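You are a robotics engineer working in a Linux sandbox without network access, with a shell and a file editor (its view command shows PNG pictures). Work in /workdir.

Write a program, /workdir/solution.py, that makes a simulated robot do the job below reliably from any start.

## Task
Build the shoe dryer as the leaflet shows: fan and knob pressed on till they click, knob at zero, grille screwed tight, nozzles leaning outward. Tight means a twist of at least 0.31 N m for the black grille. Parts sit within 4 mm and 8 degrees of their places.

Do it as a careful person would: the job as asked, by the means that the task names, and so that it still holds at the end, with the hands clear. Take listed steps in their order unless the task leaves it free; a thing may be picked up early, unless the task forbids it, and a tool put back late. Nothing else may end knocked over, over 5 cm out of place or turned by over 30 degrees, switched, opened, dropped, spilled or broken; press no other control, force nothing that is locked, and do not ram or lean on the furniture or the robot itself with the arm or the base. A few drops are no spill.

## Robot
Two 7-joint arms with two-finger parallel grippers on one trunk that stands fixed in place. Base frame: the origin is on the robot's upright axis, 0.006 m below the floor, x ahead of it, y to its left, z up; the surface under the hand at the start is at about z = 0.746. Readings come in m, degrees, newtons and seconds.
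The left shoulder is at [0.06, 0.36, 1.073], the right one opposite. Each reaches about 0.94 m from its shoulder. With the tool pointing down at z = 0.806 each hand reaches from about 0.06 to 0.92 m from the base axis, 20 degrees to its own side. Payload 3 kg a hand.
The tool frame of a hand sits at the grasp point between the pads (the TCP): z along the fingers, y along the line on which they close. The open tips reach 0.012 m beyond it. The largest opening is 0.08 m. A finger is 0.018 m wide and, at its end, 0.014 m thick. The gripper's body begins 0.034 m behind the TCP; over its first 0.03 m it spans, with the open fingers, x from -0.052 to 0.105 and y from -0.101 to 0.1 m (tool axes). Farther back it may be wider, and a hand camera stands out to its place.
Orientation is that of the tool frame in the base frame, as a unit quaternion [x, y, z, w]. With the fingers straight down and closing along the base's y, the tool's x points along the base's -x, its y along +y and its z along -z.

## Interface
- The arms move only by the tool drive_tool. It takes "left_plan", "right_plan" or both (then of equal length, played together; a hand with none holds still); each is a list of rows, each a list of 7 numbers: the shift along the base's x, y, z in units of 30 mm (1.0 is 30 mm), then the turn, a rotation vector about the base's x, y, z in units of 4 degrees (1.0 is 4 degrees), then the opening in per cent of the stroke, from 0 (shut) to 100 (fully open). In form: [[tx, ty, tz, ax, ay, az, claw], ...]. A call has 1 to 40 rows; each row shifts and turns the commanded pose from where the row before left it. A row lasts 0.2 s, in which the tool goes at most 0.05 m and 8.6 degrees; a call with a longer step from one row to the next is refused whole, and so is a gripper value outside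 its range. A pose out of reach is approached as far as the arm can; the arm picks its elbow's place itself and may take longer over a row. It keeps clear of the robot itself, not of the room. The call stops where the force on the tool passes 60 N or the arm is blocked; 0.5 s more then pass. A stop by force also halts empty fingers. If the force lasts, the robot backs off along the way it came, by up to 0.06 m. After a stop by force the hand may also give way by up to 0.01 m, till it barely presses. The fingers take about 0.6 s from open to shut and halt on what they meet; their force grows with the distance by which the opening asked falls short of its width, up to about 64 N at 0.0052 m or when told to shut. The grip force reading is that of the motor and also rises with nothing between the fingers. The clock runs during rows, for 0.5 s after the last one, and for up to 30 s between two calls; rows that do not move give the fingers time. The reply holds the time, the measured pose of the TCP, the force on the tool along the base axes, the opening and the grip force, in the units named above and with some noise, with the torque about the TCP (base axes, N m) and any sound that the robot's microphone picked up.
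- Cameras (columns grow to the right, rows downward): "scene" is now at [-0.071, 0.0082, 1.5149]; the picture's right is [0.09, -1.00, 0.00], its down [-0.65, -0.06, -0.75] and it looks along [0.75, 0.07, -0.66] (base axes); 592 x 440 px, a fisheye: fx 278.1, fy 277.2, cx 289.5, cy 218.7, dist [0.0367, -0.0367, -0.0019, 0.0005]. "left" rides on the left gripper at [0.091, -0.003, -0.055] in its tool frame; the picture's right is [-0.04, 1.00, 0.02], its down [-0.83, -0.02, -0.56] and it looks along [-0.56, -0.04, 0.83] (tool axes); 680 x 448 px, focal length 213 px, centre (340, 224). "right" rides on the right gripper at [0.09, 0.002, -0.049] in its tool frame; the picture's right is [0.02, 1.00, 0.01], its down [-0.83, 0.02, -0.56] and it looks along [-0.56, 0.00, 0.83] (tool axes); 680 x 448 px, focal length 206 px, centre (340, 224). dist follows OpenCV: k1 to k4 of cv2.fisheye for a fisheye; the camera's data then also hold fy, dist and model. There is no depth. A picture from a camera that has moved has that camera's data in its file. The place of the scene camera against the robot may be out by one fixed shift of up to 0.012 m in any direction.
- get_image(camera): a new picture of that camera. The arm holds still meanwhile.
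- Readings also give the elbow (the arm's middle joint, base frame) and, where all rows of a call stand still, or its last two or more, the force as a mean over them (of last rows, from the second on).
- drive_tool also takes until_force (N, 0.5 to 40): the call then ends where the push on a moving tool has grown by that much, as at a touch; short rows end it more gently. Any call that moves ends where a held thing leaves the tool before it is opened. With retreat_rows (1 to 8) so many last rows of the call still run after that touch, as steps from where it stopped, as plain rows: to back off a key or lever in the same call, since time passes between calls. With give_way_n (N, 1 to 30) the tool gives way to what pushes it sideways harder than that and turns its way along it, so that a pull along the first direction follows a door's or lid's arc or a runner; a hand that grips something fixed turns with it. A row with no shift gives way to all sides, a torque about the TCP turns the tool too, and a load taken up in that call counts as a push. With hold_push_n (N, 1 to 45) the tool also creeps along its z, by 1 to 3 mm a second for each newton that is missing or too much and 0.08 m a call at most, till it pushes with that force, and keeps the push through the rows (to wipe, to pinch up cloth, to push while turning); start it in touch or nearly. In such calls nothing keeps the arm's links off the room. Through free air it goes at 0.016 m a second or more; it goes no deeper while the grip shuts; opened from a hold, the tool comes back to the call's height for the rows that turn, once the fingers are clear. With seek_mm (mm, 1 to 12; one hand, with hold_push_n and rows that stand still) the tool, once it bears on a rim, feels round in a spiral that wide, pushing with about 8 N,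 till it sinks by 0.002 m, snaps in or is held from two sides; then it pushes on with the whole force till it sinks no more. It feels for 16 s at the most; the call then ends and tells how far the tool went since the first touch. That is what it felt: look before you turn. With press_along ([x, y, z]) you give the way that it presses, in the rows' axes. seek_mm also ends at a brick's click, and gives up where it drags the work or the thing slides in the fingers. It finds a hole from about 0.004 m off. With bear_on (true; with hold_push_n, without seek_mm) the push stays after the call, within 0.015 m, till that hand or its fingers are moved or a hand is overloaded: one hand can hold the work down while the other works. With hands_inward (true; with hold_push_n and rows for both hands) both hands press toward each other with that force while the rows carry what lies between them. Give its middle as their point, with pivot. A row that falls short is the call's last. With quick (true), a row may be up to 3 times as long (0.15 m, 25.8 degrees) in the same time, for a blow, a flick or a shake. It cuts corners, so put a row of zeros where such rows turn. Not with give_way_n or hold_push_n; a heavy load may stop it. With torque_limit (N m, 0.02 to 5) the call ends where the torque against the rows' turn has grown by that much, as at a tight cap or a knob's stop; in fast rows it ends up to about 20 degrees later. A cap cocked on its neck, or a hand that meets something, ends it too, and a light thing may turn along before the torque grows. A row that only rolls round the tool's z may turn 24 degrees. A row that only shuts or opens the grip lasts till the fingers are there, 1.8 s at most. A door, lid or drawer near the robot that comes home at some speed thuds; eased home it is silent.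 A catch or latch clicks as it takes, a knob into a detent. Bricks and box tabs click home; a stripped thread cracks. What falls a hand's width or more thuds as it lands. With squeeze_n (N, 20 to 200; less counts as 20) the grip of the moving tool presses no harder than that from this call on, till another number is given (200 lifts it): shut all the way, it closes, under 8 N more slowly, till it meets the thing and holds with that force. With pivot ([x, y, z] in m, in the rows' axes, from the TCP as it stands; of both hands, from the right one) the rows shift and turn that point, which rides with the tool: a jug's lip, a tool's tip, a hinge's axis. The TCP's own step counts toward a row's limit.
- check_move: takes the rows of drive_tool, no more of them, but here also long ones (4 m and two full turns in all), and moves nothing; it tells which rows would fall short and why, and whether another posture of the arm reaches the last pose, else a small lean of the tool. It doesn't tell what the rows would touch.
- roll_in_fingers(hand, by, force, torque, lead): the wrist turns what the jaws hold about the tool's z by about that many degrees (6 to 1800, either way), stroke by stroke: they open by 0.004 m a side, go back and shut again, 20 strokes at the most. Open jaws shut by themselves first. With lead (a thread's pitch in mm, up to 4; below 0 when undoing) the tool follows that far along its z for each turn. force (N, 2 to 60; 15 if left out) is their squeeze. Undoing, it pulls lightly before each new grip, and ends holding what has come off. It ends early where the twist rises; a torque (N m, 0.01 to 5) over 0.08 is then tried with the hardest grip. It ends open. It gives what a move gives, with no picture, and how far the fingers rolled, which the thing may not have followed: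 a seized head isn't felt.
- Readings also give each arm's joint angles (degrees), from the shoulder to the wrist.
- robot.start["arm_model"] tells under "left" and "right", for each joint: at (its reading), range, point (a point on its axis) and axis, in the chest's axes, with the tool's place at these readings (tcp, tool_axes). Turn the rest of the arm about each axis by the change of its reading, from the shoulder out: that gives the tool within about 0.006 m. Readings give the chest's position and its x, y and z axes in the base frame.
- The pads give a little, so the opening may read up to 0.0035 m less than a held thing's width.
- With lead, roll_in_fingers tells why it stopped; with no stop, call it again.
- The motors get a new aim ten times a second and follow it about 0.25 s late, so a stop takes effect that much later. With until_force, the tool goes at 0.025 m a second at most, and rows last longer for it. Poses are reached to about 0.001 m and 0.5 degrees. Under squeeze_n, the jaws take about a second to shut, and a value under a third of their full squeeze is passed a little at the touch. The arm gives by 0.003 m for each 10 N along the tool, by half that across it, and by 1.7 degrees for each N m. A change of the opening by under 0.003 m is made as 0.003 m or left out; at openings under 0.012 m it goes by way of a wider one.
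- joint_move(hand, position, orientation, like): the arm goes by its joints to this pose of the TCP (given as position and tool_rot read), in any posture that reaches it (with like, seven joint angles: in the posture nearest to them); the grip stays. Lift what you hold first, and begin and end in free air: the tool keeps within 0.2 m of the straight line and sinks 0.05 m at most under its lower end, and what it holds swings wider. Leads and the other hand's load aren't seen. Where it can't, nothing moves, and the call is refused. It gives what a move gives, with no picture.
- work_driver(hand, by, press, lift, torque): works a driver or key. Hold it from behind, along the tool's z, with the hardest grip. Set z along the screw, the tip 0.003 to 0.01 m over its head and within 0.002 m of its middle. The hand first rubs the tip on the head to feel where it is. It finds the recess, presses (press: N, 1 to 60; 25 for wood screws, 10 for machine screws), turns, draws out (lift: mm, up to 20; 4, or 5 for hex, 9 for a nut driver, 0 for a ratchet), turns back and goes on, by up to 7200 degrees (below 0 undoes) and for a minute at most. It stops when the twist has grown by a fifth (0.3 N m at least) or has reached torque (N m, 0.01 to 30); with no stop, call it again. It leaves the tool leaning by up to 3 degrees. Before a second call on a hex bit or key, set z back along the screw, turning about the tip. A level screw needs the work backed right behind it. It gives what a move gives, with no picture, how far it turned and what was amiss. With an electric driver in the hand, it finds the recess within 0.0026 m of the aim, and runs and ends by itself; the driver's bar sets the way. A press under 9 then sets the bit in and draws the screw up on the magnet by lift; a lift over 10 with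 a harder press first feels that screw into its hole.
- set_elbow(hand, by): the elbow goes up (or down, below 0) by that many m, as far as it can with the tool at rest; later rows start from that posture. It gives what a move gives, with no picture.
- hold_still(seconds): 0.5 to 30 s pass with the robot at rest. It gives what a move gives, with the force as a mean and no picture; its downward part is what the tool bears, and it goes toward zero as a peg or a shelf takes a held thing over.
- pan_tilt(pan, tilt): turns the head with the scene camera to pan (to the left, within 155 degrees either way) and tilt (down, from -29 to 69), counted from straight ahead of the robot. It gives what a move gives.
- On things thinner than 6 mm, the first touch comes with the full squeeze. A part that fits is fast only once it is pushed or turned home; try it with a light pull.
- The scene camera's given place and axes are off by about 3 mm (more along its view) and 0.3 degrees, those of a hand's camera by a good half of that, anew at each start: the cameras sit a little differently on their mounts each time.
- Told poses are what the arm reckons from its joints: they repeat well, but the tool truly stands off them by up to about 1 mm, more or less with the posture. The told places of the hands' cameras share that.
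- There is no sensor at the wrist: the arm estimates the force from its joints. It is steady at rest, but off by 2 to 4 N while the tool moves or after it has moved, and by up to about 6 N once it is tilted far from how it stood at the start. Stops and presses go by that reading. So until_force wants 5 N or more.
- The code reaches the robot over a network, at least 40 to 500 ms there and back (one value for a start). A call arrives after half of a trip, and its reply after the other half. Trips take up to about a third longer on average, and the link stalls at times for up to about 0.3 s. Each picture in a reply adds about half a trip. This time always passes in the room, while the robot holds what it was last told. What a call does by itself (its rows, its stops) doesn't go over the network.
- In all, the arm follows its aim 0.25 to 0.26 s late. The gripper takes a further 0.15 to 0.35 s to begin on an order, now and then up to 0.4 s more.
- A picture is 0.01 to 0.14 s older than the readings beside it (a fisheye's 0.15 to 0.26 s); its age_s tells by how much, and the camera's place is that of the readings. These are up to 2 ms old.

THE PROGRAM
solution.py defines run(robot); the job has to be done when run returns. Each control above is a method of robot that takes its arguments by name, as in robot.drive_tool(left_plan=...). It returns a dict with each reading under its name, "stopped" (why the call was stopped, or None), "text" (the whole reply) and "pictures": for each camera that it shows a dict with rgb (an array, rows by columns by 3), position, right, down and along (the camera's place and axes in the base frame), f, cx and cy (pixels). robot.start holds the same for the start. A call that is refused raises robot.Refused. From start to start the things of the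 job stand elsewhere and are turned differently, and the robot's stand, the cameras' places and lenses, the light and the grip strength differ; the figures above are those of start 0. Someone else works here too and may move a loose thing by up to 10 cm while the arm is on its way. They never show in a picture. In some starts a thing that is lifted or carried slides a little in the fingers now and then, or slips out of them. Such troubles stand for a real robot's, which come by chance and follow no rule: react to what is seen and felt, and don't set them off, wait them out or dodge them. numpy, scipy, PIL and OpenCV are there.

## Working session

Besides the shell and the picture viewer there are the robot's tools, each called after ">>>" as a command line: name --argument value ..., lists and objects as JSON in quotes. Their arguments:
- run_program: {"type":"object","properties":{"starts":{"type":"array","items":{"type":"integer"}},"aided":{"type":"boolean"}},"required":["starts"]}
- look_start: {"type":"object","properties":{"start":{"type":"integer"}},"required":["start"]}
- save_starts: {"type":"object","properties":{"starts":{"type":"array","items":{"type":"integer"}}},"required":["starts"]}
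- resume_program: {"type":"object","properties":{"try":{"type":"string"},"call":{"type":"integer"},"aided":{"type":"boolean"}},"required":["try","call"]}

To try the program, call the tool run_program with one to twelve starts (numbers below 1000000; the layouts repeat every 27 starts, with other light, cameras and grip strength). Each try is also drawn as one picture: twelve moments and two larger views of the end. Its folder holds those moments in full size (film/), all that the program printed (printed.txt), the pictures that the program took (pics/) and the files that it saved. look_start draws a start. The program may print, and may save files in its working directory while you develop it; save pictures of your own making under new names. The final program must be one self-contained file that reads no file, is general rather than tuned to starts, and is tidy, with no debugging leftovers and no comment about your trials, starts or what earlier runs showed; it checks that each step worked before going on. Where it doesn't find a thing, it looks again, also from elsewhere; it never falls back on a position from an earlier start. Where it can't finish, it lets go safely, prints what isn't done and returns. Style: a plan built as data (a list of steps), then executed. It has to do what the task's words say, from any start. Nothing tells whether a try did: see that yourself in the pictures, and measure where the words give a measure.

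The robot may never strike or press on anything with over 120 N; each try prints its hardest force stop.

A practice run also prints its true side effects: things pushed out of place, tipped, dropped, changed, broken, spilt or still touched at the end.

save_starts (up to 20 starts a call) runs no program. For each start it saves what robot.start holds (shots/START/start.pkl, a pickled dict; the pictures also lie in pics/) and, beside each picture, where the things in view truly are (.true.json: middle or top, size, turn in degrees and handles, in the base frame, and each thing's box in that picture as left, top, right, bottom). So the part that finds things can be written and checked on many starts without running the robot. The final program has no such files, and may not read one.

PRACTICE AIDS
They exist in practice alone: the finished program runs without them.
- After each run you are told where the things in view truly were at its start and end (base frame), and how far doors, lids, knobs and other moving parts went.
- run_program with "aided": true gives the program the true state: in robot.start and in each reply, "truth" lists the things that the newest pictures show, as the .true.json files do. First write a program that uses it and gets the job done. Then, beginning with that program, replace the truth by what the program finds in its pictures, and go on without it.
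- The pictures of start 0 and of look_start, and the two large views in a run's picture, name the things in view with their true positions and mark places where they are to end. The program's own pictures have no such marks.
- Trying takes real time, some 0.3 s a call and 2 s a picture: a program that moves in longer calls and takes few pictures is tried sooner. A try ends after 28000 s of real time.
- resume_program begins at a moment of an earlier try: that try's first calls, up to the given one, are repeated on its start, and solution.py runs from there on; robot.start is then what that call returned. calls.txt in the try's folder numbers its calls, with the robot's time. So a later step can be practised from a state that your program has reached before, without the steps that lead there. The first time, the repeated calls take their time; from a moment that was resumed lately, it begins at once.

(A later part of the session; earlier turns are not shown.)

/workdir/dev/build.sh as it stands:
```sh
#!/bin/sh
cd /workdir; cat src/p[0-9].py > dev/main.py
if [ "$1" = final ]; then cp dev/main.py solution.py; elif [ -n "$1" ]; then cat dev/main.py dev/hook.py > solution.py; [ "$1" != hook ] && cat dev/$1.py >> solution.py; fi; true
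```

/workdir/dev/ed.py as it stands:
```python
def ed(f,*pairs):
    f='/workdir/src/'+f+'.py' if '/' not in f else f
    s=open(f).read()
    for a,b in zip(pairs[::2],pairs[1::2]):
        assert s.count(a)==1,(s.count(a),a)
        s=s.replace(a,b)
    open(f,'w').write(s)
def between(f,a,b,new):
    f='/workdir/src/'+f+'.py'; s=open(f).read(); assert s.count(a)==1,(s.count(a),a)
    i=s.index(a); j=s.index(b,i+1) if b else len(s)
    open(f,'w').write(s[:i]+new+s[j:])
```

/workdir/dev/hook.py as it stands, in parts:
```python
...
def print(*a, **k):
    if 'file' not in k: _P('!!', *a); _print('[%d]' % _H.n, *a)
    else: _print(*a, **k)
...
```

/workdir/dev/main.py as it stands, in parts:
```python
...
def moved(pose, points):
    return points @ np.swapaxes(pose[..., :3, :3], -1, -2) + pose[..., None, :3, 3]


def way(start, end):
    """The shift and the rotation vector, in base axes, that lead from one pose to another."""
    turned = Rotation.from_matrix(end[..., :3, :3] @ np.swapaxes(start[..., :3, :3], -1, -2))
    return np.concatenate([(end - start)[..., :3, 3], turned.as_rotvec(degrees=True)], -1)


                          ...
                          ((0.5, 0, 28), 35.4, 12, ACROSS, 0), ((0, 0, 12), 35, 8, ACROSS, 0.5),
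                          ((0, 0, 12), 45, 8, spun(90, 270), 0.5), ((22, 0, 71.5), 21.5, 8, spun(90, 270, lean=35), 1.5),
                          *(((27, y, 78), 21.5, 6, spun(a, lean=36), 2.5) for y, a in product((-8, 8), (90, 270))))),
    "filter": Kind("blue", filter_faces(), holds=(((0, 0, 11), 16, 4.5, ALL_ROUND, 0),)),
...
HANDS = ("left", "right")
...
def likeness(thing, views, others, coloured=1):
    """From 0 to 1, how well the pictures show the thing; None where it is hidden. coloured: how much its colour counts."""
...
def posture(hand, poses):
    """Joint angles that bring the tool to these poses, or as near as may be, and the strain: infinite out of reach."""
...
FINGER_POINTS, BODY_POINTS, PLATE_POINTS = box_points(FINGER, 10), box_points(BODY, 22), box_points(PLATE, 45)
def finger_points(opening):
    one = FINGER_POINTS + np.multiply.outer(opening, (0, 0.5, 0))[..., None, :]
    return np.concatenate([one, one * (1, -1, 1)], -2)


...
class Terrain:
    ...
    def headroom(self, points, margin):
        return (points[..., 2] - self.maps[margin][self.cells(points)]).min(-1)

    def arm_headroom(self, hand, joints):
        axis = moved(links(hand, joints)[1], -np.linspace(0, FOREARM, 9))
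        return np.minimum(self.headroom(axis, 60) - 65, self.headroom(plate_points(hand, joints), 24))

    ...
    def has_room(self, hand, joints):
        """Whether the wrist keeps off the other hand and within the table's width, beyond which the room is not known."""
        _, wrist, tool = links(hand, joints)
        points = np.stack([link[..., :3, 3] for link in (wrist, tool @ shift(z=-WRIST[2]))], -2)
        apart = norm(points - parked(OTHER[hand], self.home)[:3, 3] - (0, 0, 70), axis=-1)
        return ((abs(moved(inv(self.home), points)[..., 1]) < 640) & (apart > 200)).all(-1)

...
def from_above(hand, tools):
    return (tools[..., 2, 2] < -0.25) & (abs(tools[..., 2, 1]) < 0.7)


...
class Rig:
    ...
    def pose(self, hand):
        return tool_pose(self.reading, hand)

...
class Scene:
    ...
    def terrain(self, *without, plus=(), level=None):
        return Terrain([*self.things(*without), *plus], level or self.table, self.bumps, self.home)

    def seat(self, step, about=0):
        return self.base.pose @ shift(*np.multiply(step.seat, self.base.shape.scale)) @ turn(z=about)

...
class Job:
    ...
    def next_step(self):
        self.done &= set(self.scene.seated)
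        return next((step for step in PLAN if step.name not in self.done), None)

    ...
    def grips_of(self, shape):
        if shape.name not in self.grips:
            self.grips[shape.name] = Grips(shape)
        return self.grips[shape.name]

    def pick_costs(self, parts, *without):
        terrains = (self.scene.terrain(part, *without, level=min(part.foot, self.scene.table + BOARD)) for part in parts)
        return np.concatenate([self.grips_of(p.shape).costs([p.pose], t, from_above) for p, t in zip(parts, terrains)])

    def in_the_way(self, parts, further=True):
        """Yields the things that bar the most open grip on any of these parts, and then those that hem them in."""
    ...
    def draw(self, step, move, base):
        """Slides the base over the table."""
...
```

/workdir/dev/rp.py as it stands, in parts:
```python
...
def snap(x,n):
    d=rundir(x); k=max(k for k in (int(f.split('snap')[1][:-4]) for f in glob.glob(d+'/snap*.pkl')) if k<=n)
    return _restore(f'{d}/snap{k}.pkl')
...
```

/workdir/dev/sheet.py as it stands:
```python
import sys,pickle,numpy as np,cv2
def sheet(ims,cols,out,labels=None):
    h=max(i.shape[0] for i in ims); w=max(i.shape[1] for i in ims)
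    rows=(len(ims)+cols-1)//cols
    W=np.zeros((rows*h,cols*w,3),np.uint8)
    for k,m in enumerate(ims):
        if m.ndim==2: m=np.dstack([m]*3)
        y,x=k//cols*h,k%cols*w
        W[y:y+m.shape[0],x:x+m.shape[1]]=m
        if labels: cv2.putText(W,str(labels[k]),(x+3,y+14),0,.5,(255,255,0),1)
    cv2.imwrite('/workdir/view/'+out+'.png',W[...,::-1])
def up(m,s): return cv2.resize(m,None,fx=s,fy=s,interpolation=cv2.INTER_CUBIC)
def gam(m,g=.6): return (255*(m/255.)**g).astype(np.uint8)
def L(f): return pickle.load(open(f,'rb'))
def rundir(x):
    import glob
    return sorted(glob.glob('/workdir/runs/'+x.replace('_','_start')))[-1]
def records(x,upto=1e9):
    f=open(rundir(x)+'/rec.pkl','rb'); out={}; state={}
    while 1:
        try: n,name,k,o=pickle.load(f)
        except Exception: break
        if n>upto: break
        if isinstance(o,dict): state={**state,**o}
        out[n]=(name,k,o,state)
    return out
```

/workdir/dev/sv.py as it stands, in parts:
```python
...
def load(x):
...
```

>>> run_program --starts '[27,28,29,31,36,37,50,51,52,41,15,21]' --aided true

```text
start 27: the program ran to its end; ended at 771 s after 488 calls; force stops 0; side effects: none; picture: runs/037_start27/film.png
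truly, at the start (base frame, m): shoe dryer base middle [0.605, 0.126, 0.786], turned -1.0 degrees; short black duct middle [0.718, -0.31, 0.793], turned -126.0 degrees; teal nozzle middle [0.831, 0.438, 0.804], turned 87.0 degrees; short black duct middle [0.732, -0.187, 0.793], turned -42.0 degrees; teal nozzle middle [0.753, 0.442, 0.804], turned 87.0 degrees; long white duct middle [0.794, -0.222, 0.822], turned -140.0 degrees; teal nozzle middle [0.825, 0.323, 0.804], turned -93.0 degrees; long white duct middle [0.724, -0.1, 0.822], turned 145.0 degrees; teal nozzle middle [0.748, 0.327, 0.804], turned -93.0 degrees; yellow charcoal cartridge middle [0.754, -0.117, 0.778], turned -77.0 degrees; yellow charcoal cartridge middle [0.546, -0.256, 0.778], turned -95.0 degrees; blue filter middle [0.564, 0.471, 0.761], turned 45.0 degrees; white fan wheel middle [0.585, -0.151, 0.767], turned -95.0 degrees; black grille middle [0.513, 0.366, 0.767], turned 63.0 degrees; orange timer knob middle [0.685, 0.492, 0.762], turned 46.0 degrees; duct board middle [0.659, -0.197, 0.755], turned -95.0 degrees
truly, at the end (base frame, m): shoe dryer base middle [0.527, 0.129, 0.786], turned -1.0 degrees; short black duct middle [0.718, -0.31, 0.793], turned -126.0 degrees; teal nozzle middle [0.831, 0.438, 0.804], turned 87.0 degrees; short black duct middle [0.732, -0.187, 0.793], turned -42.0 degrees; teal nozzle middle [0.753, 0.442, 0.804], turned 87.0 degrees; long white duct middle [0.794, -0.222, 0.822], turned -140.0 degrees; teal nozzle middle [0.825, 0.323, 0.804], turned -93.0 degrees; long white duct middle [0.724, -0.1, 0.822], turned 145.0 degrees; teal nozzle middle [0.333, -0.02, 0.796], turned -60.0 degrees; yellow charcoal cartridge middle [0.754, -0.117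, 0.778], turned -77.0 degrees; yellow charcoal cartridge middle [0.546, -0.256, 0.778], turned -95.0 degrees; blue filter middle [0.528, 0.129, 0.812], turned 7.0 degrees; black grille middle [0.527, 0.129, 0.821], turned -63.0 degrees
[203] knob: the part has left the fingers
[298] knob: the fingers did not close on the part
[323] knob: the fingers did not close on the part
[349] knob: the fingers did not close on the part
[378] knob: the fingers did not close on the part
[397] knob: the knob is turned another way than it seemed
[417] knob: the fingers did not close on the part
[436] knob: the knob is turned another way than it seemed
[455] knob: the fingers did not close on the part
[481] knob: the fingers did not close on the part
[488] Not done: knob, first cartridge, second cartridge, first long duct, second long duct, first high nozzle, second high nozzle, first short duct, second short duct, first low nozzle, second low nozzle
[488] time 771.0 cpu 148

start 28: the program ran to its end; ended at 1280 s after 746 calls; force stops 0; side effects: none; picture: runs/037_start28/film.png
truly, at the start (base frame, m): shoe dryer base middle [0.712, 0.096, 0.776], turned -96.0 degrees; short black duct middle [0.751, -0.176, 0.783], turned 138.0 degrees; teal nozzle middle [0.893, 0.447, 0.795], turned 79.0 degrees; short black duct middle [0.726, -0.101, 0.783], turned 34.0 degrees; teal nozzle middle [0.824, 0.502, 0.794], turned 38.0 degrees; long white duct middle [0.806, -0.097, 0.811], turned -168.0 degrees; teal nozzle middle [0.845, 0.313, 0.794], turned 151.0 degrees; long white duct middle [0.76, -0.309, 0.803], turned 166.0 degrees; teal nozzle middle [0.754, 0.371, 0.794], turned 102.0 degrees; yellow charcoal cartridge middle [0.84, -0.288, 0.762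], turned -135.0 degrees; yellow charcoal cartridge middle [0.587, -0.238, 0.769], turned -96.0 degrees; blue filter middle [0.634, 0.498, 0.754], turned 166.0 degrees; white fan wheel middle [0.625, -0.139, 0.758], turned -96.0 degrees; black grille middle [0.614, 0.368, 0.762], turned -109.0 degrees; duct board middle [0.695, -0.184, 0.748], turned -96.0 degrees
truly, at the end (base frame, m): shoe dryer base middle [0.712, 0.096, 0.776], turned -96.0 degrees; short black duct middle [0.65, 0.182, 0.831], turned 83.0 degrees; teal nozzle middle [0.652, 0.194, 0.897], turned 81.0 degrees; short black duct middle [0.634, 0.023, 0.831], turned 84.0 degrees; teal nozzle middle [0.634, 0.011, 0.897], turned -96.0 degrees; long white duct middle [0.79, 0.167, 0.859], turned 84.0 degrees; teal nozzle middle [0.792, 0.18, 0.953], turned 84.0 degrees; long white duct middle [0.774, 0.009, 0.859], turned -95.0 degrees; teal nozzle middle [0.773, -0.003, 0.953], turned -95.0 degrees; yellow charcoal cartridge middle [0.704, 0.016, 0.786], turned 131.0 degrees; yellow charcoal cartridge middle [0.72, 0.175, 0.786], turned -117.0 degrees; blue filter middle [0.713, 0.095, 0.801], turned 145.0 degrees; black grille middle [0.712, 0.096, 0.81], turned 94.0 degrees; orange timer knob middle [0.636, 0.103, 0.802], turned -95.0 degrees
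[218] knob: no hand can bring the part to its seat
[658] second low nozzle: the part is not yet off its peg
[746] The shoe dryer is built.
[746] time 1280.1 cpu 141

start 29: the program ran to its end; ended at 1027 s after 720 calls; force stops 0; side effects: none; picture: runs/037_start29/film.png
truly, at the start (base frame, m): shoe dryer base middle [0.743, 0.021, 0.781], turned -101.0 degrees; short black duct middle [0.825, -0.319, 0.787], turned 129.0 degrees; teal nozzle middle [0.953, 0.312, 0.798], turned 67.0 degrees; short black duct middle [0.717, -0.292, 0.787], turned -156.0 degrees; teal nozzle middle [0.882, 0.368, 0.798], turned 163.0 degrees; long white duct middle [0.818, -0.206, 0.815], turned 110.0 degrees; teal nozzle middle [0.909, 0.21, 0.798], turned -113.0 degrees; long white duct middle [0.776, -0.375, 0.815], turned -160.0 degrees; teal nozzle middle [0.84, 0.239, 0.798], turned -114.0 degrees; yellow charcoal cartridge middle [0.778, -0.308, 0.773], turned -41.0 degrees; yellow charcoal cartridge middle [0.597, -0.319, 0.773], turned -102.0 degrees; blue filter middle [0.76, 0.409, 0.757], turned 70.0 degrees; white fan wheel middle [0.646, -0.225, 0.763], turned -102.0 degrees; black grille middle [0.658, 0.234, 0.764], turned -139.0 degrees; orange timer knob middle [0.798, 0.281, 0.758], turned 140.0 degrees; nozzle board middle [0.821, 0.308, 0.752], turned -113.0 degrees
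truly, at the end (base frame, m): shoe dryer base middle [0.702, 0.023, 0.781], turned -104.0 degrees; short black duct middle [0.652, 0.117, 0.835], turned 76.0 degrees; teal nozzle middle [0.655, 0.129, 0.902], turned 76.0 degrees; short black duct middle [0.615, -0.038, 0.835], turned -103.0 degrees; teal nozzle middle [0.792, 0.096, 0.957], turned 77.0 degrees; long white duct middle [0.751, -0.071, 0.863], turned -103.0 degrees; teal nozzle middle [0.612, -0.05, 0.902], turned -103.0 degrees; long white duct middle [0.789, 0.084, 0.863], turned -103.0 degrees; teal nozzle middle [0.749, -0.083, 0.957], turned -103.0 degrees; yellow charcoal cartridge middle [0.684, -0.055, 0.79], turned -9.0 degrees; yellow charcoal cartridge middle [0.72, 0.1, 0.79], turned 158.0 degrees; blue filter middle [0.702, 0.022, 0.805], turned 33.0 degrees; black grille middle [0.702, 0.023, 0.814], turned 112.0 degrees; orange timer knob middle [0.627, 0.041, 0.806], turned -106.0 degrees
[621] first low nozzle: the nozzle is not where it was
[720] The shoe dryer is built.
[720] time 1027.3 cpu 134

start 31: the program ran to its end; ended at 1284 s after 854 calls; force stops 0; side effects: none; picture: runs/037_start31/film.png
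truly, at the start (base frame, m): shoe dryer base middle [0.75, -0.088, 0.773], turned -104.0 degrees; short black duct middle [0.824, -0.321, 0.78], turned 104.0 degrees; teal nozzle middle [0.935, 0.242, 0.791], turned 82.0 degrees; short black duct middle [0.695, -0.412, 0.78], turned -105.0 degrees; teal nozzle middle [0.862, 0.251, 0.791], turned 82.0 degrees; long white duct middle [0.768, -0.391, 0.808], turned 6.0 degrees; teal nozzle middle [0.921, 0.134, 0.791], turned -98.0 degrees; long white duct middle [0.768, -0.287, 0.808], turned -55.0 degrees; teal nozzle middle [0.798, 0.154, 0.791], turned 124.0 degrees; yellow charcoal cartridge middle [0.645, -0.488, 0.746], turned 162.0 degrees; yellow charcoal cartridge middle [0.559, -0.381, 0.765], turned -109.0 degrees; blue filter middle [0.722, 0.333, 0.749], turned -60.0 degrees; white fan wheel middle [0.62, -0.29, 0.754], turned -109.0 degrees; black grille middle [0.662, 0.117, 0.755], turned 56.0 degrees; orange timer knob middle [0.804, 0.221, 0.75], turned -94.0 degrees; duct board middle [0.68, -0.352, 0.743], turned -109.0 degrees
truly, at the end (base frame, m): shoe dryer base middle [0.71, -0.077, 0.773], turned -103.0 degrees; short black duct middle [0.62, -0.141, 0.83], turned -103.0 degrees; teal nozzle middle [0.617, -0.154, 0.898], turned -103.0 degrees; short black duct middle [0.658, 0.019, 0.83], turned -103.0 degrees; teal nozzle middle [0.803, -0.001, 0.956], turned 76.0 degrees; long white duct middle [0.762, -0.174, 0.858], turned 77.0 degrees; teal nozzle middle [0.921, 0.135, 0.791], turned -98.0 degrees; long white duct middle [0.8, -0.013, 0.858], turned 77.0 degrees; teal nozzle middle [0.759, -0.187, 0.956], turned -103.0 degrees; yellow charcoal cartridge middle [0.69, -0.158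, 0.783], turned 168.0 degrees; yellow charcoal cartridge middle [0.728, 0.003, 0.783], turned -53.0 degrees; blue filter middle [0.71, -0.077, 0.798], turned -71.0 degrees; black grille middle [0.71, -0.077, 0.808], turned 91.0 degrees; orange timer knob middle [0.632, -0.059, 0.799], turned -103.0 degrees
[445] first long duct: the fingers did not close on the part
[647] first low nozzle: the fingers did not close on the part
[713] second low nozzle: no hand can bring the part to its seat
[727] second low nozzle: no hand can bring the part to its seat
[742] second low nozzle: no hand can bring the part to its seat
[757] second low nozzle: no hand can bring the part to its seat
[771] second low nozzle: no hand can bring the part to its seat
[786] second low nozzle: no hand can bring the part to its seat
[801] second low nozzle: no hand can bring the part to its seat
[817] second low nozzle: no hand can bring the part to its seat
[833] second low nozzle: no hand can bring the part to its seat
[848] second low nozzle: no hand can bring the part to its seat
[854] Not done: second low nozzle
[854] time 1284.4 cpu 187

start 36: the program ran to its end; ended at 1046 s after 710 calls; force stops 1, the hardest at 79 N; side effects: none; picture: runs/037_start36/film.png
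truly, at the start (base frame, m): shoe dryer base middle [0.632, 0.213, 0.788], turned 1.0 degrees; short black duct middle [0.766, 0.022, 0.795], turned -43.0 degrees; teal nozzle middle [0.759, 0.55, 0.806], turned 100.0 degrees; short black duct middle [0.685, -0.235, 0.763], turned 162.0 degrees; teal nozzle middle [0.603, 0.644, 0.766], turned 89.0 degrees; long white duct middle [0.792, -0.072, 0.823], turned 154.0 degrees; teal nozzle middle [0.777, 0.448, 0.806], turned -80.0 degrees; long white duct middle [0.703, -0.082, 0.823], turned 108.0 degrees; teal nozzle middle [0.709, 0.436, 0.806], turned -80.0 degrees; yellow charcoal cartridge middle [0.634, -0.14, 0.781], turned -92.0 degrees; yellow charcoal cartridge middle [0.572, -0.137, 0.781], turned -92.0 degrees; blue filter middle [0.502, 0.514, 0.763], turned 26.0 degrees; white fan wheel middle [0.605, -0.034, 0.77], turned -92.0 degrees; black grille middle [0.616, 0.403, 0.774], turned -152.0 degrees; orange timer knob middle [0.613, 0.514, 0.765], turned 45.0 degrees; duct board middle [0.679, -0.075, 0.759], turned -92.0 degrees
truly, at the end (base frame, m): shoe dryer base middle [0.632, 0.213, 0.788], turned 1.0 degrees; short black duct middle [0.552, 0.139, 0.844], turned 2.0 degrees; teal nozzle middle [0.725, 0.287, 0.969], turned 1.0 degrees; short black duct middle [0.715, 0.143, 0.844], turned 1.0 degrees; teal nozzle middle [0.539, 0.139, 0.912], turned -178.0 degrees; long white duct middle [0.711, 0.287, 0.873], turned 1.0 degrees; teal nozzle middle [0.728, 0.143, 0.912], turned 2.0 degrees; long white duct middle [0.548, 0.283, 0.873], turned -179.0 degrees; teal nozzle middle [0.536, 0.282, 0.969], turned -179.0 degrees; yellow charcoal cartridge middle [0.549, 0.211, 0.798], turned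 -146.0 degrees; yellow charcoal cartridge middle [0.712, 0.216, 0.798], turned -91.0 degrees; blue filter middle [0.631, 0.213, 0.813], turned -1.0 degrees; black grille middle [0.632, 0.213, 0.823], turned 116.0 degrees; orange timer knob middle [0.633, 0.135, 0.815], turned 2.0 degrees
[218] knob: the knob is turned another way than it seemed
[532] second low nozzle: the part has left the fingers
[564] second low nozzle: the left arm stopped: stopped in row 4 (left hand): the force on the tool passed its limit at 79 N (the readings are from after the stop); the commanded pose is now the measured one
[566] withdrawing: the part has left the fingers
[627] second low nozzle: the part has left the fingers
[710] The shoe dryer is built.
[710] time 1046.0 cpu 144

start 37: the program ran to its end; ended at 1197 s after 669 calls; force stops 0; side effects: none; picture: runs/037_start37/film.png
truly, at the start (base frame, m): shoe dryer base middle [0.702, 0.073, 0.784], turned -89.0 degrees; short black duct middle [0.739, -0.191, 0.791], turned 92.0 degrees; teal nozzle middle [0.809, 0.447, 0.802], turned -3.0 degrees; short black duct middle [0.772, -0.256, 0.791], turned -69.0 degrees; teal nozzle middle [0.694, 0.418, 0.802], turned -155.0 degrees; long white duct middle [0.83, -0.21, 0.819], turned 77.0 degrees; teal nozzle middle [0.804, 0.281, 0.802], turned -91.0 degrees; long white duct middle [0.748, -0.12, 0.811], turned -133.0 degrees; teal nozzle middle [0.726, 0.282, 0.802], turned -91.0 degrees; yellow charcoal cartridge middle [0.756, -0.325, 0.777], turned -20.0 degrees; yellow charcoal cartridge middle [0.609, -0.31, 0.777], turned -88.0 degrees; blue filter middle [0.532, 0.426, 0.761], turned -146.0 degrees; white fan wheel middle [0.633,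 -0.208, 0.766], turned -88.0 degrees; black grille middle [0.595, 0.295, 0.77], turned 152.0 degrees; orange timer knob middle [0.605, 0.387, 0.762], turned -24.0 degrees; nozzle board middle [0.681, 0.339, 0.756], turned -91.0 degrees
truly, at the end (base frame, m): shoe dryer base middle [0.701, 0.074, 0.784], turned -90.0 degrees; short black duct middle [0.631, -0.005, 0.839], turned 90.0 degrees; teal nozzle middle [0.771, -0.018, 0.96], turned -90.0 degrees; short black duct middle [0.63, 0.153, 0.839], turned -89.0 degrees; teal nozzle middle [0.771, 0.166, 0.96], turned 87.0 degrees; long white duct middle [0.771, -0.005, 0.867], turned 90.0 degrees; teal nozzle middle [0.63, 0.166, 0.905], turned 91.0 degrees; long white duct middle [0.77, 0.153, 0.867], turned -91.0 degrees; teal nozzle middle [0.63, -0.018, 0.905], turned -90.0 degrees; yellow charcoal cartridge middle [0.7, 0.153, 0.794], turned -41.0 degrees; yellow charcoal cartridge middle [0.702, -0.005, 0.794], turned -26.0 degrees; blue filter middle [0.701, 0.074, 0.809], turned 175.0 degrees; black grille middle [0.701, 0.074, 0.818], turned -177.0 degrees; orange timer knob middle [0.624, 0.074, 0.81], turned -86.0 degrees
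[245] first cartridge: the cartridge is turned another way than it seemed
[297] second cartridge: the cartridge is turned another way than it seemed
[543] first low nozzle: the part is not yet off its peg
[669] The shoe dryer is built.
[669] time 1197.0 cpu 88

start 50: the program ran to its end; ended at 743 s after 399 calls; force stops 0; side effects: none; picture: runs/037_start50/film.png
truly, at the start (base frame, m): shoe dryer base middle [0.659, 0.297, 0.79], turned -80.0 degrees; short black duct middle [0.709, 0.101, 0.796], turned -86.0 degrees; teal nozzle middle [0.749, 0.654, 0.807], turned 99.0 degrees; short black duct middle [0.729, -0.013, 0.796], turned 108.0 degrees; teal nozzle middle [0.618, 0.697, 0.807], turned -105.0 degrees; long white duct middle [0.89, -0.161, 0.763], turned 177.0 degrees; teal nozzle middle [0.769, 0.506, 0.807], turned 91.0 degrees; long white duct middle [0.797, -0.159, 0.768], turned 165.0 degrees; teal nozzle middle [0.693, 0.533, 0.807], turned -83.0 degrees; yellow charcoal cartridge middle [0.815, -0.108, 0.762], turned -172.0 degrees; yellow charcoal cartridge middle [0.625, -0.064, 0.782], turned -80.0 degrees; blue filter middle [0.46, 0.675, 0.761], turned -116.0 degrees; white fan wheel middle [0.635, 0.048, 0.77], turned -80.0 degrees; black grille middle [0.489, 0.494, 0.771], turned -6.0 degrees; orange timer knob middle [0.648, 0.582, 0.765], turned -179.0 degrees; duct board middle [0.719, 0.023, 0.759], turned -80.0 degrees
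truly, at the end (base frame, m): shoe dryer base middle [0.658, 0.299, 0.79], turned -80.0 degrees; short black duct middle [0.709, 0.101, 0.796], turned -86.0 degrees; teal nozzle middle [0.749, 0.654, 0.807], turned 99.0 degrees; short black duct middle [0.729, -0.013, 0.796], turned 108.0 degrees; teal nozzle middle [0.618, 0.697, 0.807], turned -105.0 degrees; long white duct middle [0.89, -0.161, 0.763], turned 177.0 degrees; teal nozzle middle [0.769, 0.506, 0.807], turned 91.0 degrees; long white duct middle [0.797, -0.159, 0.768], turned 165.0 degrees; teal nozzle middle [0.693, 0.533, 0.807], turned -83.0 degrees; yellow charcoal cartridge middle [0.625, -0.064, 0.782], turned -80.0 degrees; blue filter middle [0.659, 0.299, 0.816], turned -151.0 degrees; black grille middle [0.658, 0.299, 0.825], turned 27.0 degrees; orange timer knob middle [0.648, 0.582, 0.765], turned -179.0 degrees
[254] knob: no hand can bring the part to its seat
[270] knob: no hand can bring the part to its seat
[286] knob: no hand can bring the part to its seat
[302] knob: no hand can bring the part to its seat
[317] knob: no hand can bring the part to its seat
[333] knob: no hand can bring the part to its seat
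[349] knob: no hand can bring the part to its seat
[365] knob: no hand can bring the part to its seat
[380] knob: no hand can bring the part to its seat
[395] knob: no hand can bring the part to its seat
[399] Not done: knob, first cartridge, second cartridge, first long duct, second long duct, first high nozzle, second high nozzle, first short duct, second short duct, first low nozzle, second low nozzle
[399] time 742.8 cpu 211

start 51: the program ran to its end; ended at 936 s after 521 calls; force stops 0; side effects: none; picture: runs/037_start51/film.png
truly, at the start (base frame, m): shoe dryer base middle [0.665, 0.306, 0.789], turned -79.0 degrees; short black duct middle [0.743, 0.052, 0.796], turned 69.0 degrees; teal nozzle middle [0.718, 0.708, 0.808], turned 178.0 degrees; short black duct middle [0.717, 0.134, 0.796], turned 175.0 degrees; teal nozzle middle [0.642, 0.65, 0.808], turned 100.0 degrees; long white duct middle [0.887, 0.241, 0.763], turned -1.0 degrees; teal nozzle middle [0.733, 0.552, 0.808], turned -80.0 degrees; long white duct middle [0.828, 0.058, 0.825], turned -166.0 degrees; teal nozzle middle [0.67, 0.524, 0.808], turned 89.0 degrees; yellow charcoal cartridge middle [0.867, -0.032, 0.781], turned -8.0 degrees; yellow charcoal cartridge middle [0.628, -0.045, 0.781], turned -81.0 degrees; blue filter middle [0.507, 0.683, 0.765], turned 7.0 degrees; white fan wheel middle [0.64, 0.065, 0.77], turned -81.0 degrees; black grille middle [0.517, 0.495, 0.774], turned 115.0 degrees; orange timer knob middle [0.575, 0.584, 0.766], turned -164.0 degrees; nozzle board middle [0.609, 0.587, 0.76], turned -80.0 degrees
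truly, at the end (base frame, m): shoe dryer base middle [0.665, 0.306, 0.789], turned -79.0 degrees; short black duct middle [0.743, 0.052, 0.796], turned 69.0 degrees; teal nozzle middle [0.718, 0.708, 0.808], turned 178.0 degrees; short black duct middle [0.717, 0.134, 0.796], turned 175.0 degrees; teal nozzle middle [0.642, 0.65, 0.808], turned 100.0 degrees; long white duct middle [0.887, 0.241, 0.763], turned -1.0 degrees; teal nozzle middle [0.733, 0.552, 0.808], turned -80.0 degrees; long white duct middle [0.721, 0.402, 0.875], turned 101.0 degrees; teal nozzle middle [0.67, 0.524, 0.808], turned 89.0 degrees; yellow charcoal cartridge middle [0.68, 0.224, 0.799], turned 58.0 degrees; yellow charcoal cartridge middle [0.649, 0.388, 0.799], turned -151.0 degrees; blue filter middle [0.666, 0.306, 0.815], turned -9.0 degrees; black grille middle [0.665, 0.306, 0.824], turned 161.0 degrees; orange timer knob middle [0.586, 0.291, 0.816], turned -80.0 degrees; nozzle board middle [0.609, 0.587, 0.76], turned -80.0 degrees
[225] first cartridge: the cartridge is not where it was
[359] second long duct: no hand can bring the part to its seat
[374] second long duct: no hand can bring the part to its seat
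[391] second long duct: no hand can bring the part to its seat
[409] second long duct: no hand can bring the part to its seat
[426] second long duct: no hand can bring the part to its seat
[444] second long duct: no hand can bring the part to its seat
[462] second long duct: no hand can bring the part to its seat
[479] second long duct: no hand can bring the part to its seat
[496] second long duct: no hand can bring the part to its seat
[514] second long duct: no hand can bring the part to its seat
[521] Not done: second long duct, first high nozzle, second high nozzle, first short duct, second short duct, first low nozzle, second low nozzle
[521] time 935.6 cpu 156

start 52: the program ran to its end; ended at 1497 s after 841 calls; force stops 0; side effects: none; picture: runs/037_start52/film.png
truly, at the start (base frame, m): shoe dryer base middle [0.646, 0.284, 0.77], turned -81.0 degrees; short black duct middle [0.779, 0.012, 0.777], turned -50.0 degrees; teal nozzle middle [0.711, 0.676, 0.789], turned 111.0 degrees; short black duct middle [0.794, 0.106, 0.777], turned 137.0 degrees; teal nozzle middle [0.644, 0.651, 0.789], turned 111.0 degrees; long white duct middle [0.851, -0.05, 0.805], turned -173.0 degrees; teal nozzle middle [0.752, 0.568, 0.789], turned -69.0 degrees; long white duct middle [0.834, -0.183, 0.744], turned -176.0 degrees; teal nozzle middle [0.684, 0.542, 0.789], turned -69.0 degrees; yellow charcoal cartridge middle [0.856, 0.06, 0.755], turned 69.0 degrees; yellow charcoal cartridge middle [0.612, -0.091, 0.762], turned -80.0 degrees; blue filter middle [0.473, 0.607, 0.747], turned -110.0 degrees; white fan wheel middle [0.622, 0.017, 0.752], turned -80.0 degrees; black grille middle [0.42, 0.489, 0.747], turned -80.0 degrees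; orange timer knob middle [0.579, 0.622, 0.748], turned 63.0 degrees; duct board middle [0.704, -0.008, 0.741], turned -80.0 degrees
truly, at the end (base frame, m): shoe dryer base middle [0.65, 0.284, 0.77], turned -81.0 degrees; short black duct middle [0.566, 0.353, 0.826], turned 99.0 degrees; teal nozzle middle [0.707, 0.388, 0.951], turned 99.0 degrees; short black duct middle [0.591, 0.192, 0.826], turned -81.0 degrees; teal nozzle middle [0.736, 0.202, 0.951], turned -82.0 degrees; long white duct middle [0.709, 0.375, 0.855], turned 99.0 degrees; teal nozzle middle [0.593, 0.178, 0.894], turned -81.0 degrees; long white duct middle [0.734, 0.214, 0.855], turned -82.0 degrees; teal nozzle middle [0.564, 0.366, 0.894], turned 99.0 degrees; yellow charcoal cartridge middle [0.662, 0.203, 0.78], turned -9.0 degrees; yellow charcoal cartridge middle [0.638, 0.365, 0.78], turned -96.0 degrees; blue filter middle [0.65, 0.284, 0.795], turned -137.0 degrees; black grille middle [0.65, 0.284, 0.804], turned 95.0 degrees; orange timer knob middle [0.572, 0.272, 0.796], turned -80.0 degrees
[398] second cartridge: the cartridge is turned another way than it seemed
[415] second cartridge: the cartridge is turned another way than it seemed
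[698] first low nozzle: the part has left the fingers
[841] The shoe dryer is built.
[841] time 1496.5 cpu 110

start 41: the program ran to its end; ended at 886 s after 628 calls; force stops 0; side effects: none; picture: runs/037_start41/film.png
truly, at the start (base frame, m): shoe dryer base middle [0.66, 0.11, 0.785], turned -82.0 degrees; short black duct middle [0.732, -0.152, 0.792], turned 59.0 degrees; teal nozzle middle [0.726, 0.603, 0.762], turned 158.0 degrees; short black duct middle [0.706, -0.067, 0.792], turned -21.0 degrees; teal nozzle middle [0.623, 0.483, 0.804], turned 50.0 degrees; long white duct middle [0.759, -0.235, 0.821], turned -101.0 degrees; teal nozzle middle [0.727, 0.332, 0.804], turned -93.0 degrees; long white duct middle [0.839, -0.1, 0.821], turned -96.0 degrees; teal nozzle middle [0.631, 0.322, 0.804], turned 12.0 degrees; yellow charcoal cartridge middle [0.803, -0.221, 0.778], turned 124.0 degrees; yellow charcoal cartridge middle [0.604, -0.234, 0.778], turned -83.0 degrees; blue filter middle [0.497, 0.474, 0.761], turned 167.0 degrees; white fan wheel middle [0.619, -0.124, 0.766], turned -83.0 degrees; black grille middle [0.523, 0.33, 0.77], turned -30.0 degrees; orange timer knob middle [0.585, 0.415, 0.762], turned 157.0 degrees; duct board middle [0.701, -0.153, 0.755], turned -83.0 degrees
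truly, at the end (base frame, m): shoe dryer base middle [0.66, 0.11, 0.785], turned -82.0 degrees; short black duct middle [0.575, 0.182, 0.843], turned 98.0 degrees; teal nozzle middle [0.573, 0.196, 0.912], turned 98.0 degrees; short black duct middle [0.598, 0.018, 0.843], turned -82.0 degrees; teal nozzle middle [0.746, 0.024, 0.97], turned -83.0 degrees; long white duct middle [0.721, 0.203, 0.872], turned -82.0 degrees; teal nozzle middle [0.6, 0.005, 0.912], turned -82.0 degrees; long white duct middle [0.745, 0.038, 0.872], turned -82.0 degrees; teal nozzle middle [0.719, 0.216, 0.97], turned 98.0 degrees; yellow charcoal cartridge middle [0.671, 0.027, 0.795], turned 100.0 degrees; yellow charcoal cartridge middle [0.648, 0.192, 0.795], turned -170.0 degrees; blue filter middle [0.66, 0.11, 0.811], turned 135.0 degrees; black grille middle [0.66, 0.11, 0.82], turned -11.0 degrees; orange timer knob middle [0.58, 0.099, 0.812], turned -84.0 degrees; nozzle board middle [0.619, 0.395, 0.756], turned -93.0 degrees
[628] The shoe dryer is built.
[628] time 886.0 cpu 93

start 15: the program ran to its end; ended at 938 s after 577 calls; force stops 0; side effects: none; picture: runs/037_start15/film.png
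truly, at the start (base frame, m): shoe dryer base middle [0.675, 0.061, 0.78], turned -85.0 degrees; short black duct middle [0.801, -0.313, 0.787], turned -80.0 degrees; teal nozzle middle [0.734, 0.453, 0.798], turned 107.0 degrees; short black duct middle [0.754, -0.306, 0.787], turned 70.0 degrees; teal nozzle middle [0.665, 0.431, 0.798], turned 107.0 degrees; long white duct middle [0.815, -0.219, 0.816], turned 176.0 degrees; teal nozzle middle [0.768, 0.342, 0.798], turned -73.0 degrees; long white duct middle [0.747, -0.131, 0.816], turned 11.0 degrees; teal nozzle middle [0.685, 0.303, 0.798], turned 20.0 degrees; yellow charcoal cartridge middle [0.701, -0.295, 0.773], turned 97.0 degrees; yellow charcoal cartridge middle [0.592, -0.295, 0.773], turned -89.0 degrees; blue filter middle [0.533, 0.467, 0.756], turned 35.0 degrees; white fan wheel middle [0.618, -0.189, 0.762], turned -89.0 degrees; black grille middle [0.551, 0.252, 0.765], turned 39.0 degrees; orange timer knob middle [0.646, 0.338, 0.757], turned -145.0 degrees; duct board middle [0.695, -0.226, 0.751], turned -89.0 degrees
truly, at the end (base frame, m): shoe dryer base middle [0.674, 0.06, 0.78], turned -85.0 degrees; short black duct middle [0.595, 0.136, 0.837], turned -85.0 degrees; teal nozzle middle [0.611, -0.04, 0.905], turned -85.0 degrees; short black duct middle [0.609, -0.027, 0.837], turned 95.0 degrees; teal nozzle middle [0.593, 0.149, 0.905], turned 95.0 degrees; long white duct middle [0.74, 0.148, 0.866], turned 95.0 degrees; teal nozzle middle [0.754, -0.03, 0.963], turned -86.0 degrees; long white duct middle [0.754, -0.016, 0.866], turned 94.0 degrees; teal nozzle middle [0.739, 0.161, 0.963], turned 95.0 degrees; yellow charcoal cartridge middle [0.681, -0.022, 0.79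], turned 10.0 degrees; yellow charcoal cartridge middle [0.667, 0.142, 0.79], turned -9.0 degrees; blue filter middle [0.675, 0.06, 0.806], turned -10.0 degrees; black grille middle [0.674, 0.06, 0.815], turned 32.0 degrees; orange timer knob middle [0.595, 0.054, 0.807], turned -85.0 degrees
[577] The shoe dryer is built.
[577] time 937.6 cpu 74

start 21: the program ran to its end; ended at 890 s after 640 calls; force stops 0; side effects: none; picture: runs/037_start21/film.png
truly, at the start (base frame, m): shoe dryer base middle [0.648, 0.02, 0.771], turned -95.0 degrees; short black duct middle [0.705, -0.194, 0.778], turned 158.0 degrees; teal nozzle middle [0.791, 0.417, 0.789], turned -144.0 degrees; short black duct middle [0.681, -0.297, 0.778], turned -64.0 degrees; teal nozzle middle [0.717, 0.379, 0.789], turned 97.0 degrees; long white duct middle [0.663, -0.381, 0.807], turned -64.0 degrees; teal nozzle middle [0.801, 0.278, 0.789], turned -83.0 degrees; long white duct middle [0.865, -0.38, 0.746], turned -106.0 degrees; teal nozzle middle [0.735, 0.24, 0.789], turned 66.0 degrees; yellow charcoal cartridge middle [0.582, -0.336, 0.764], turned -96.0 degrees; yellow charcoal cartridge middle [0.521, -0.329, 0.764], turned -96.0 degrees; blue filter middle [0.546, 0.401, 0.748], turned 152.0 degrees; white fan wheel middle [0.56, -0.228, 0.753], turned -96.0 degrees; black grille middle [0.576, 0.222, 0.757], turned 126.0 degrees; orange timer knob middle [0.648, 0.337, 0.748], turned 33.0 degrees; duct board middle [0.632, -0.274, 0.742], turned -96.0 degrees
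truly, at the end (base frame, m): shoe dryer base middle [0.648, 0.021, 0.771], turned -95.0 degrees; short black duct middle [0.57, -0.055, 0.828], turned 86.0 degrees; teal nozzle middle [0.712, -0.08, 0.953], turned -96.0 degrees; short black duct middle [0.582, 0.108, 0.828], turned -94.0 degrees; teal nozzle middle [0.727, 0.11, 0.953], turned 85.0 degrees; long white duct middle [0.726, 0.097, 0.856], turned 85.0 degrees; teal nozzle middle [0.584, 0.121, 0.896], turned 86.0 degrees; long white duct middle [0.714, -0.067, 0.856], turned 85.0 degrees; teal nozzle middle [0.568, -0.067, 0.896], turned -94.0 degrees; yellow charcoal cartridge middle [0.654, 0.103, 0.781], turned -35.0 degrees; yellow charcoal cartridge middle [0.641, -0.061, 0.781], turned -26.0 degrees; blue filter middle [0.648, 0.021, 0.797], turned 106.0 degrees; black grille middle [0.648, 0.021, 0.806], turned 153.0 degrees; orange timer knob middle [0.569, 0.027, 0.798], turned -94.0 degrees
[66] fan: the fan is not where it was
[640] The shoe dryer is built.
[640] time 889.7 cpu 104
```

```bash
cd /workdir/dev; for s in 31 50 51; do echo "=== $s"; grep -E "ROUTE|!!|SURVEY" ../runs/037_start$s/log.txt | sed -E 's/ +/ /g' | cut -c1-150 | uniq | head -32; done
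cat > why.py <<'E'
"""why.py RUN_S CALL: explains the routing at a snapshot"""
from rp import *
from rp import _H
np.set_printoptions(precision=0,suppress=True)
def why(j,P,t,g,hands=HANDS):
    for h in hands:
        T=(np.reshape(P,(-1,1,4,4))@g.poses).reshape(-1,4,4); op=np.tile(g.openings,len(T)//len(g.poses)); a=from_above(h,T); q,c=posture(h,T); r=a&(c<np.inf)
        f=t.headroom(moved(T,finger_points(op)),2)>.5; b=t.headroom(moved(T,BODY_POINTS),6)>3; arm=t.arm_headroom(h,q)>0; w=t.has_room(h,q)
        print('    ',h,'above',a.sum(),'clear',(a&f&b).sum(),'reach',r.sum(),'fing',(r&f).sum(),'body',(r&b).sum(),'both',(r&f&b).sum(),'arm',(r&f&b&arm).sum(),'wall',(r&f&b&arm&w).sum())
if __name__=='__main__':
    j=snap(sys.argv[1],int(sys.argv[2])); sc=j.scene; st=j.next_step(); g=j.grips_of(sc.shapes[st.kind])
    print(st.name,'base',sc.base.middle,'leaflet',sc.leaflet and sc.leaflet.pose[:3,3],'bumps',len(sc.bumps)); print(*[f'{t.shape.name[:5]}{t.middle}' for t in sc.loose]); why(j,sc.seat(st,st.turns),sc.terrain(),g)
    for p in sc.loose:
        if p.shape.name==st.kind:
            print('  ',p.middle,j.pick_costs([p]).min()); why(j,p.pose,sc.terrain(p,level=min(p.foot,sc.table+8)),g)
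            print('   way',[(t.shape.name,t.middle,j.pick_costs([t]).min().round(1)) for t in j.in_the_way([p])])
E
python3 why.py 037_31 712; python3 why.py 037_50 253; python3 why.py 037_51 358
```

```text
=== 31
 SURVEY scale 0.9621 table 730.8 [-1.6 -0.2 1.2 0.2 0.1 0.1] [ 2.9 0.8 0.4 0.3 -0.1 0. ] ['long duct']
 ROUTE base [750.1 -88.2 773.4] draw right g34 lean0
 ROUTE fan [ 620.5 -290.8 753.1] pick right g76 lean0 insert right g76 lean0
 ROUTE filter [721.3 333.7 747.8] pick left g53 lean0 insert left g53 lean0
 ROUTE grille [661. 117.2 753.3] pick left g6 lean6 insert left g6 lean0
 ROUTE nozzle [797.5 154.4 790.5] pick left g51 lean0 set_down left g51 lean0
 ROUTE knob [802.9 221.9 749.7] pick left g342 lean10 insert left g342 lean10
 ROUTE cartridge [ 559.2 -380.8 764.3] pick right g67 lean0 insert right g67 lean0
 ROUTE cartridge [ 645.5 -487.4 744.5] pick right g263 lean20 set_down right g263 lean70
 ROUTE cartridge [491.5 -23.8 754.7] pick right g202 lean0 insert right g202 lean0
 ROUTE nozzle [920.9 134. 789.3] pick left g482 lean55 set_down left g482 lean55
!! first long duct: the fingers did not close on the part
 ROUTE long duct [ 767.4 -287.5 807.4] pick right g57 lean10 insert right g57 lean10
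 ROUTE long duct [ 768.2 -391.3 807.4] pick right g19 lean0 insert right g19 lean0
 ROUTE nozzle [ 425.9 -162.2 780.7] pick right g52 lean5 insert right g52 lean5
 ROUTE nozzle [861.5 251.7 789.5] pick left g647 lean37 insert left g647 lean37
 ROUTE short duct [ 695.1 -412.4 779. ] pick right g111 lean0 insert right g111 lean0
 ROUTE short duct [ 823.9 -320.9 778.6] pick right g385 lean20 insert right g385 lean20
 ROUTE nozzle [934.8 242.5 788.6] pick left g481 lean55 set_down left g481 lean55
!! first low nozzle: the fingers did not close on the part
 ROUTE nozzle [936.1 240.4 790.1] pick left g481 lean55 set_down left g481 lean55
 ROUTE nozzle [490.3 -25.5 781.6] pick left g16 lean0 insert left g16 lean0
!! second low nozzle: no hand can bring the part to its seat
!! Not done: second low nozzle
!! time 1284.4 cpu 187
=== 50
 SURVEY scale 0.9851 table 748.7 [-0.7 0.7 1.5 -0.1 0. -0.1] [ 1.5 -0.9 2.8 0. 0. -0.1] ['nozzle', 'nozzle']
 ROUTE fan [634. 48. 770.5] pick left g178 lean0 insert left g178 lean0
 ROUTE filter [459.9 675.3 761. ] pick left g3 lean5 insert left g3 lean10
 ROUTE grille [488.6 493.7 770.7] pick left g11 lean5 insert left g11 lean10
!! knob: no hand can bring the part to its seat
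!! Not done: knob, first cartridge, second cartridge, first long duct, second long duct, first high nozzle, second high nozzle, first short duct, seco
!! time 742.8 cpu 211
=== 51
 SURVEY scale 0.9678 table 749.6 [-0.8 -0.8 0.7 -0. -0. -0.1] [ 1.2 -1.6 0.4 0.1 -0.1 -0.2] []
 ROUTE fan [639.7 64.8 770.6] pick left g76 lean0 insert left g76 lean0
 ROUTE filter [507.6 682.8 765.8] pick left g18 lean0 insert left g18 lean0
 ROUTE grille [517.1 494. 773.8] pick left g21 lean0 insert left g21 lean0
 ROUTE knob [575. 583.1 765.9] pick left g126 lean10 insert left g126 lean10
 ROUTE cartridge [628.2 -45. 781.5] pick left g283 lean0 insert left g283 lean0
!! first cartridge: the cartridge is not where it was
 ROUTE cartridge [688.5 -6.6 781.4] pick left g310 lean0 insert left g310 lean0
 ROUTE cartridge [866.6 -32. 781.2] pick right g280 lean30 set_down right g280 lean30
 ROUTE cartridge [402.5 255.3 773.6] pick left g122 lean10 insert left g122 lean10
 ROUTE long duct [828.5 57. 825.5] pick left g57 lean10 insert left g57 lean10
!! second long duct: no hand can bring the part to its seat
!! Not done: second long duct, first high nozzle, second high nozzle, first short duct, second short duct, first low nozzle, second low nozzle
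!! time 935.6 cpu 156
first low nozzle base [710. -78. 772.] leaflet [994. 135. 719.] bumps 0
nozzl[921. 135. 789.] nozzl[934. 240. 790.]
     left above 316 clear 253 reach 187 fing 187 body 176 both 176 arm 176 wall 176
     right above 316 clear 253 reach 197 fing 197 body 149 both 149 arm 149 wall 149
   [921. 135. 789.] inf
     left above 316 clear 91 reach 36 fing 36 body 0 both 0 arm 0 wall 0
     right above 316 clear 91 reach 0 fing 0 body 0 both 0 arm 0 wall 0
   way []
   [934. 240. 790.] 2.294169896338147
     left above 312 clear 183 reach 12 fing 12 body 12 both 12 arm 12 wall 12
     right above 312 clear 183 reach 0 fing 0 body 0 both 0 arm 0 wall 0
   way []
grille base [658. 297. 791.] leaflet [696. 414. 766.] bumps 0
nozzl[750. 653. 808.] nozzl[618. 698. 808.] knob[648. 582. 764.] long [ 892. -160.  761.] long [ 804. -188.  765.] grill[489. 494. 771.] short[709. 102. 797.] short[729. -13. 797.] cartr[625. -64. 781.] cartr[ 815. -107.  761.]
     left above 816 clear 561 reach 619 fing 619 body 421 both 421 arm 421 wall 421
     right above 816 clear 561 reach 40 fing 40 body 17 both 17 arm 17 wall 17
   [489. 494. 771.] 0.14514554138946545
     left above 34 clear 31 reach 20 fing 20 body 17 both 17 arm 17 wall 17
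     right above 34 clear 31 reach 0 fing 0 body 0 both 0 arm 0 wall 0
   way []
first long duct base [665. 305. 791.] leaflet [790. 499. 746.] bumps 0
nozzl[669. 522. 808.] nozzl[642. 649. 808.] nozzl[733. 552. 808.] nozzl[718. 707. 807.] long [887. 240. 763.] long [828.  57. 826.] short[743.  52. 796.] short[717. 134. 796.]
     left above 560 clear 482 reach 312 fing 310 body 300 both 300 arm 300 wall 300
     right above 560 clear 482 reach 0 fing 0 body 0 both 0 arm 0 wall 0
   [887. 240. 763.] inf
     left above 174 clear 6 reach 0 fing 0 body 0 both 0 arm 0 wall 0
     right above 174 clear 6 reach 0 fing 0 body 0 both 0 arm 0 wall 0
   way []
   [828.  57. 826.] 0.1447812121389624
     left above 280 clear 246 reach 110 fing 110 body 93 both 93 arm 93 wall 93
     right above 280 clear 246 reach 22 fing 22 body 20 both 20 arm 20 wall 20
   way []
```

```bash
cd /workdir/dev; python3 - <<'E'
from ed import *
ed('p1',"*(((27, y, 78), 21.5, 6,","*(((27, y, 78), 19.6, 6,","((22, 0, 71.5), 21.5, 8,","((22, 0, 71.5), 23, 8,")
E
./build.sh
for f in ../runs/03[1-7]*/log.txt; do awk -v f=$f '/SURVEY/{s=$3} /ROUTE/{g=""} /ROUTE nozzle/{match($0,/g[0-9]+ lean[0-9]+/); g=substr($0,RSTART,RLENGTH)} /take_hold\/reach|approach\/lower/{match($0,/ w[0-9.]+/); o=substr($0,RSTART+2,RLENGTH-2)} /take_hold\/close_on/{ if(g!=""&&o+0<36){match($0,/ w[0-9.]+/); print substr(f,9,12),s,g,"model",o-9,substr($0,RSTART,RLENGTH)}; g=""}' $f; done
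cat > lf.py <<'E'
from sv import *
ims=[]
for x in sys.argv[1:]:
    sc,vs=load(x); print(x,sc.table,sc.leaflet.pose[:3,3],way(sc.home,sc.leaflet.pose),likeness(sc.leaflet,vs,[sc.base]))
    for k in (0,4,5): ims.append(cv2.resize(draw(vs[k],[sc.leaflet],z=3),None,fx=.22,fy=.22,interpolation=cv2.INTER_AREA))
sheet(ims,3,'a')
E
python3 lf.py 037_50 037_51 037_31
```

```text
031_start1/l 0.9227 g487 lean38 model 20.3  w22.6
031_start1/l 0.9227 g522 lean48 model 19.9  w22.6
031_start2/l 0.9282 g548 lean46 model 18.5  w18.5
031_start2/l 0.9282 g676 lean62 model 18.4  w18.8
031_start23/ 0.9870 g541 lean36 model 19.8  w19.2
031_start4/l 0.9600 g485 lean58 model 21  w22.1
031_start4/l 0.9600 g649 lean37 model 18.4  w18.2
031_start4/l 0.9600 g483 lean55 model 20.8  w23.2
031_start4/l 0.9600 g573 lean35 model 18.6  w18.8
035_start1/l  g522 lean48 model 19.9  w22.6
035_start1/l  g522 lean48 model 19.9  w22.2
035_start1/l  g522 lean48 model 20.3  w23.0
035_start1/l  g522 lean48 model 20.3  w22.6
036_start20/ 0.9961 g622 lean57 model 21.7  w19.7
036_start6/l 0.9530 g658 lean41 model 20.1  w19.3
036_start6/l 0.9530 g652 lean37 model 20.1  w18.5
037_start28/ 0.9257 g520 lean48 model 20.2  w21.6
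037_start28/ 0.9257 g520 lean48 model 19.8  w21.6
037_start29/ 0.9265 g519 lean48 model 20.1  w22.1
037_start29/ 0.9265 g682 lean62 model 20.1  w19.2
037_start31/ 0.9621 g482 lean55 model 21.1  w23.9
037_start31/ 0.9621 g647 lean37 model 21.1  w18.9
037_start31/ 0.9621 g481 lean55 model 19.8  w23.9
037_start31/ 0.9621 g481 lean55 model 21.1  w23.2
037_50 748.7206013633864 [696.15 414.08 765.95] [ 42.19 121.12  11.27  -0.     0.    -1.63] 0.09351512661556403
037_51 749.6375116059223 [789.57 499.35 745.78] [123.25 193.61  -5.23  -0.    -0.    -0.44] 0.10158405149484027
037_31 730.7681307688965 [994.48 134.86 718.67] [241.53 223.71  -9.98  -0.     0.01  -0.46] 0.36488841213842876
```

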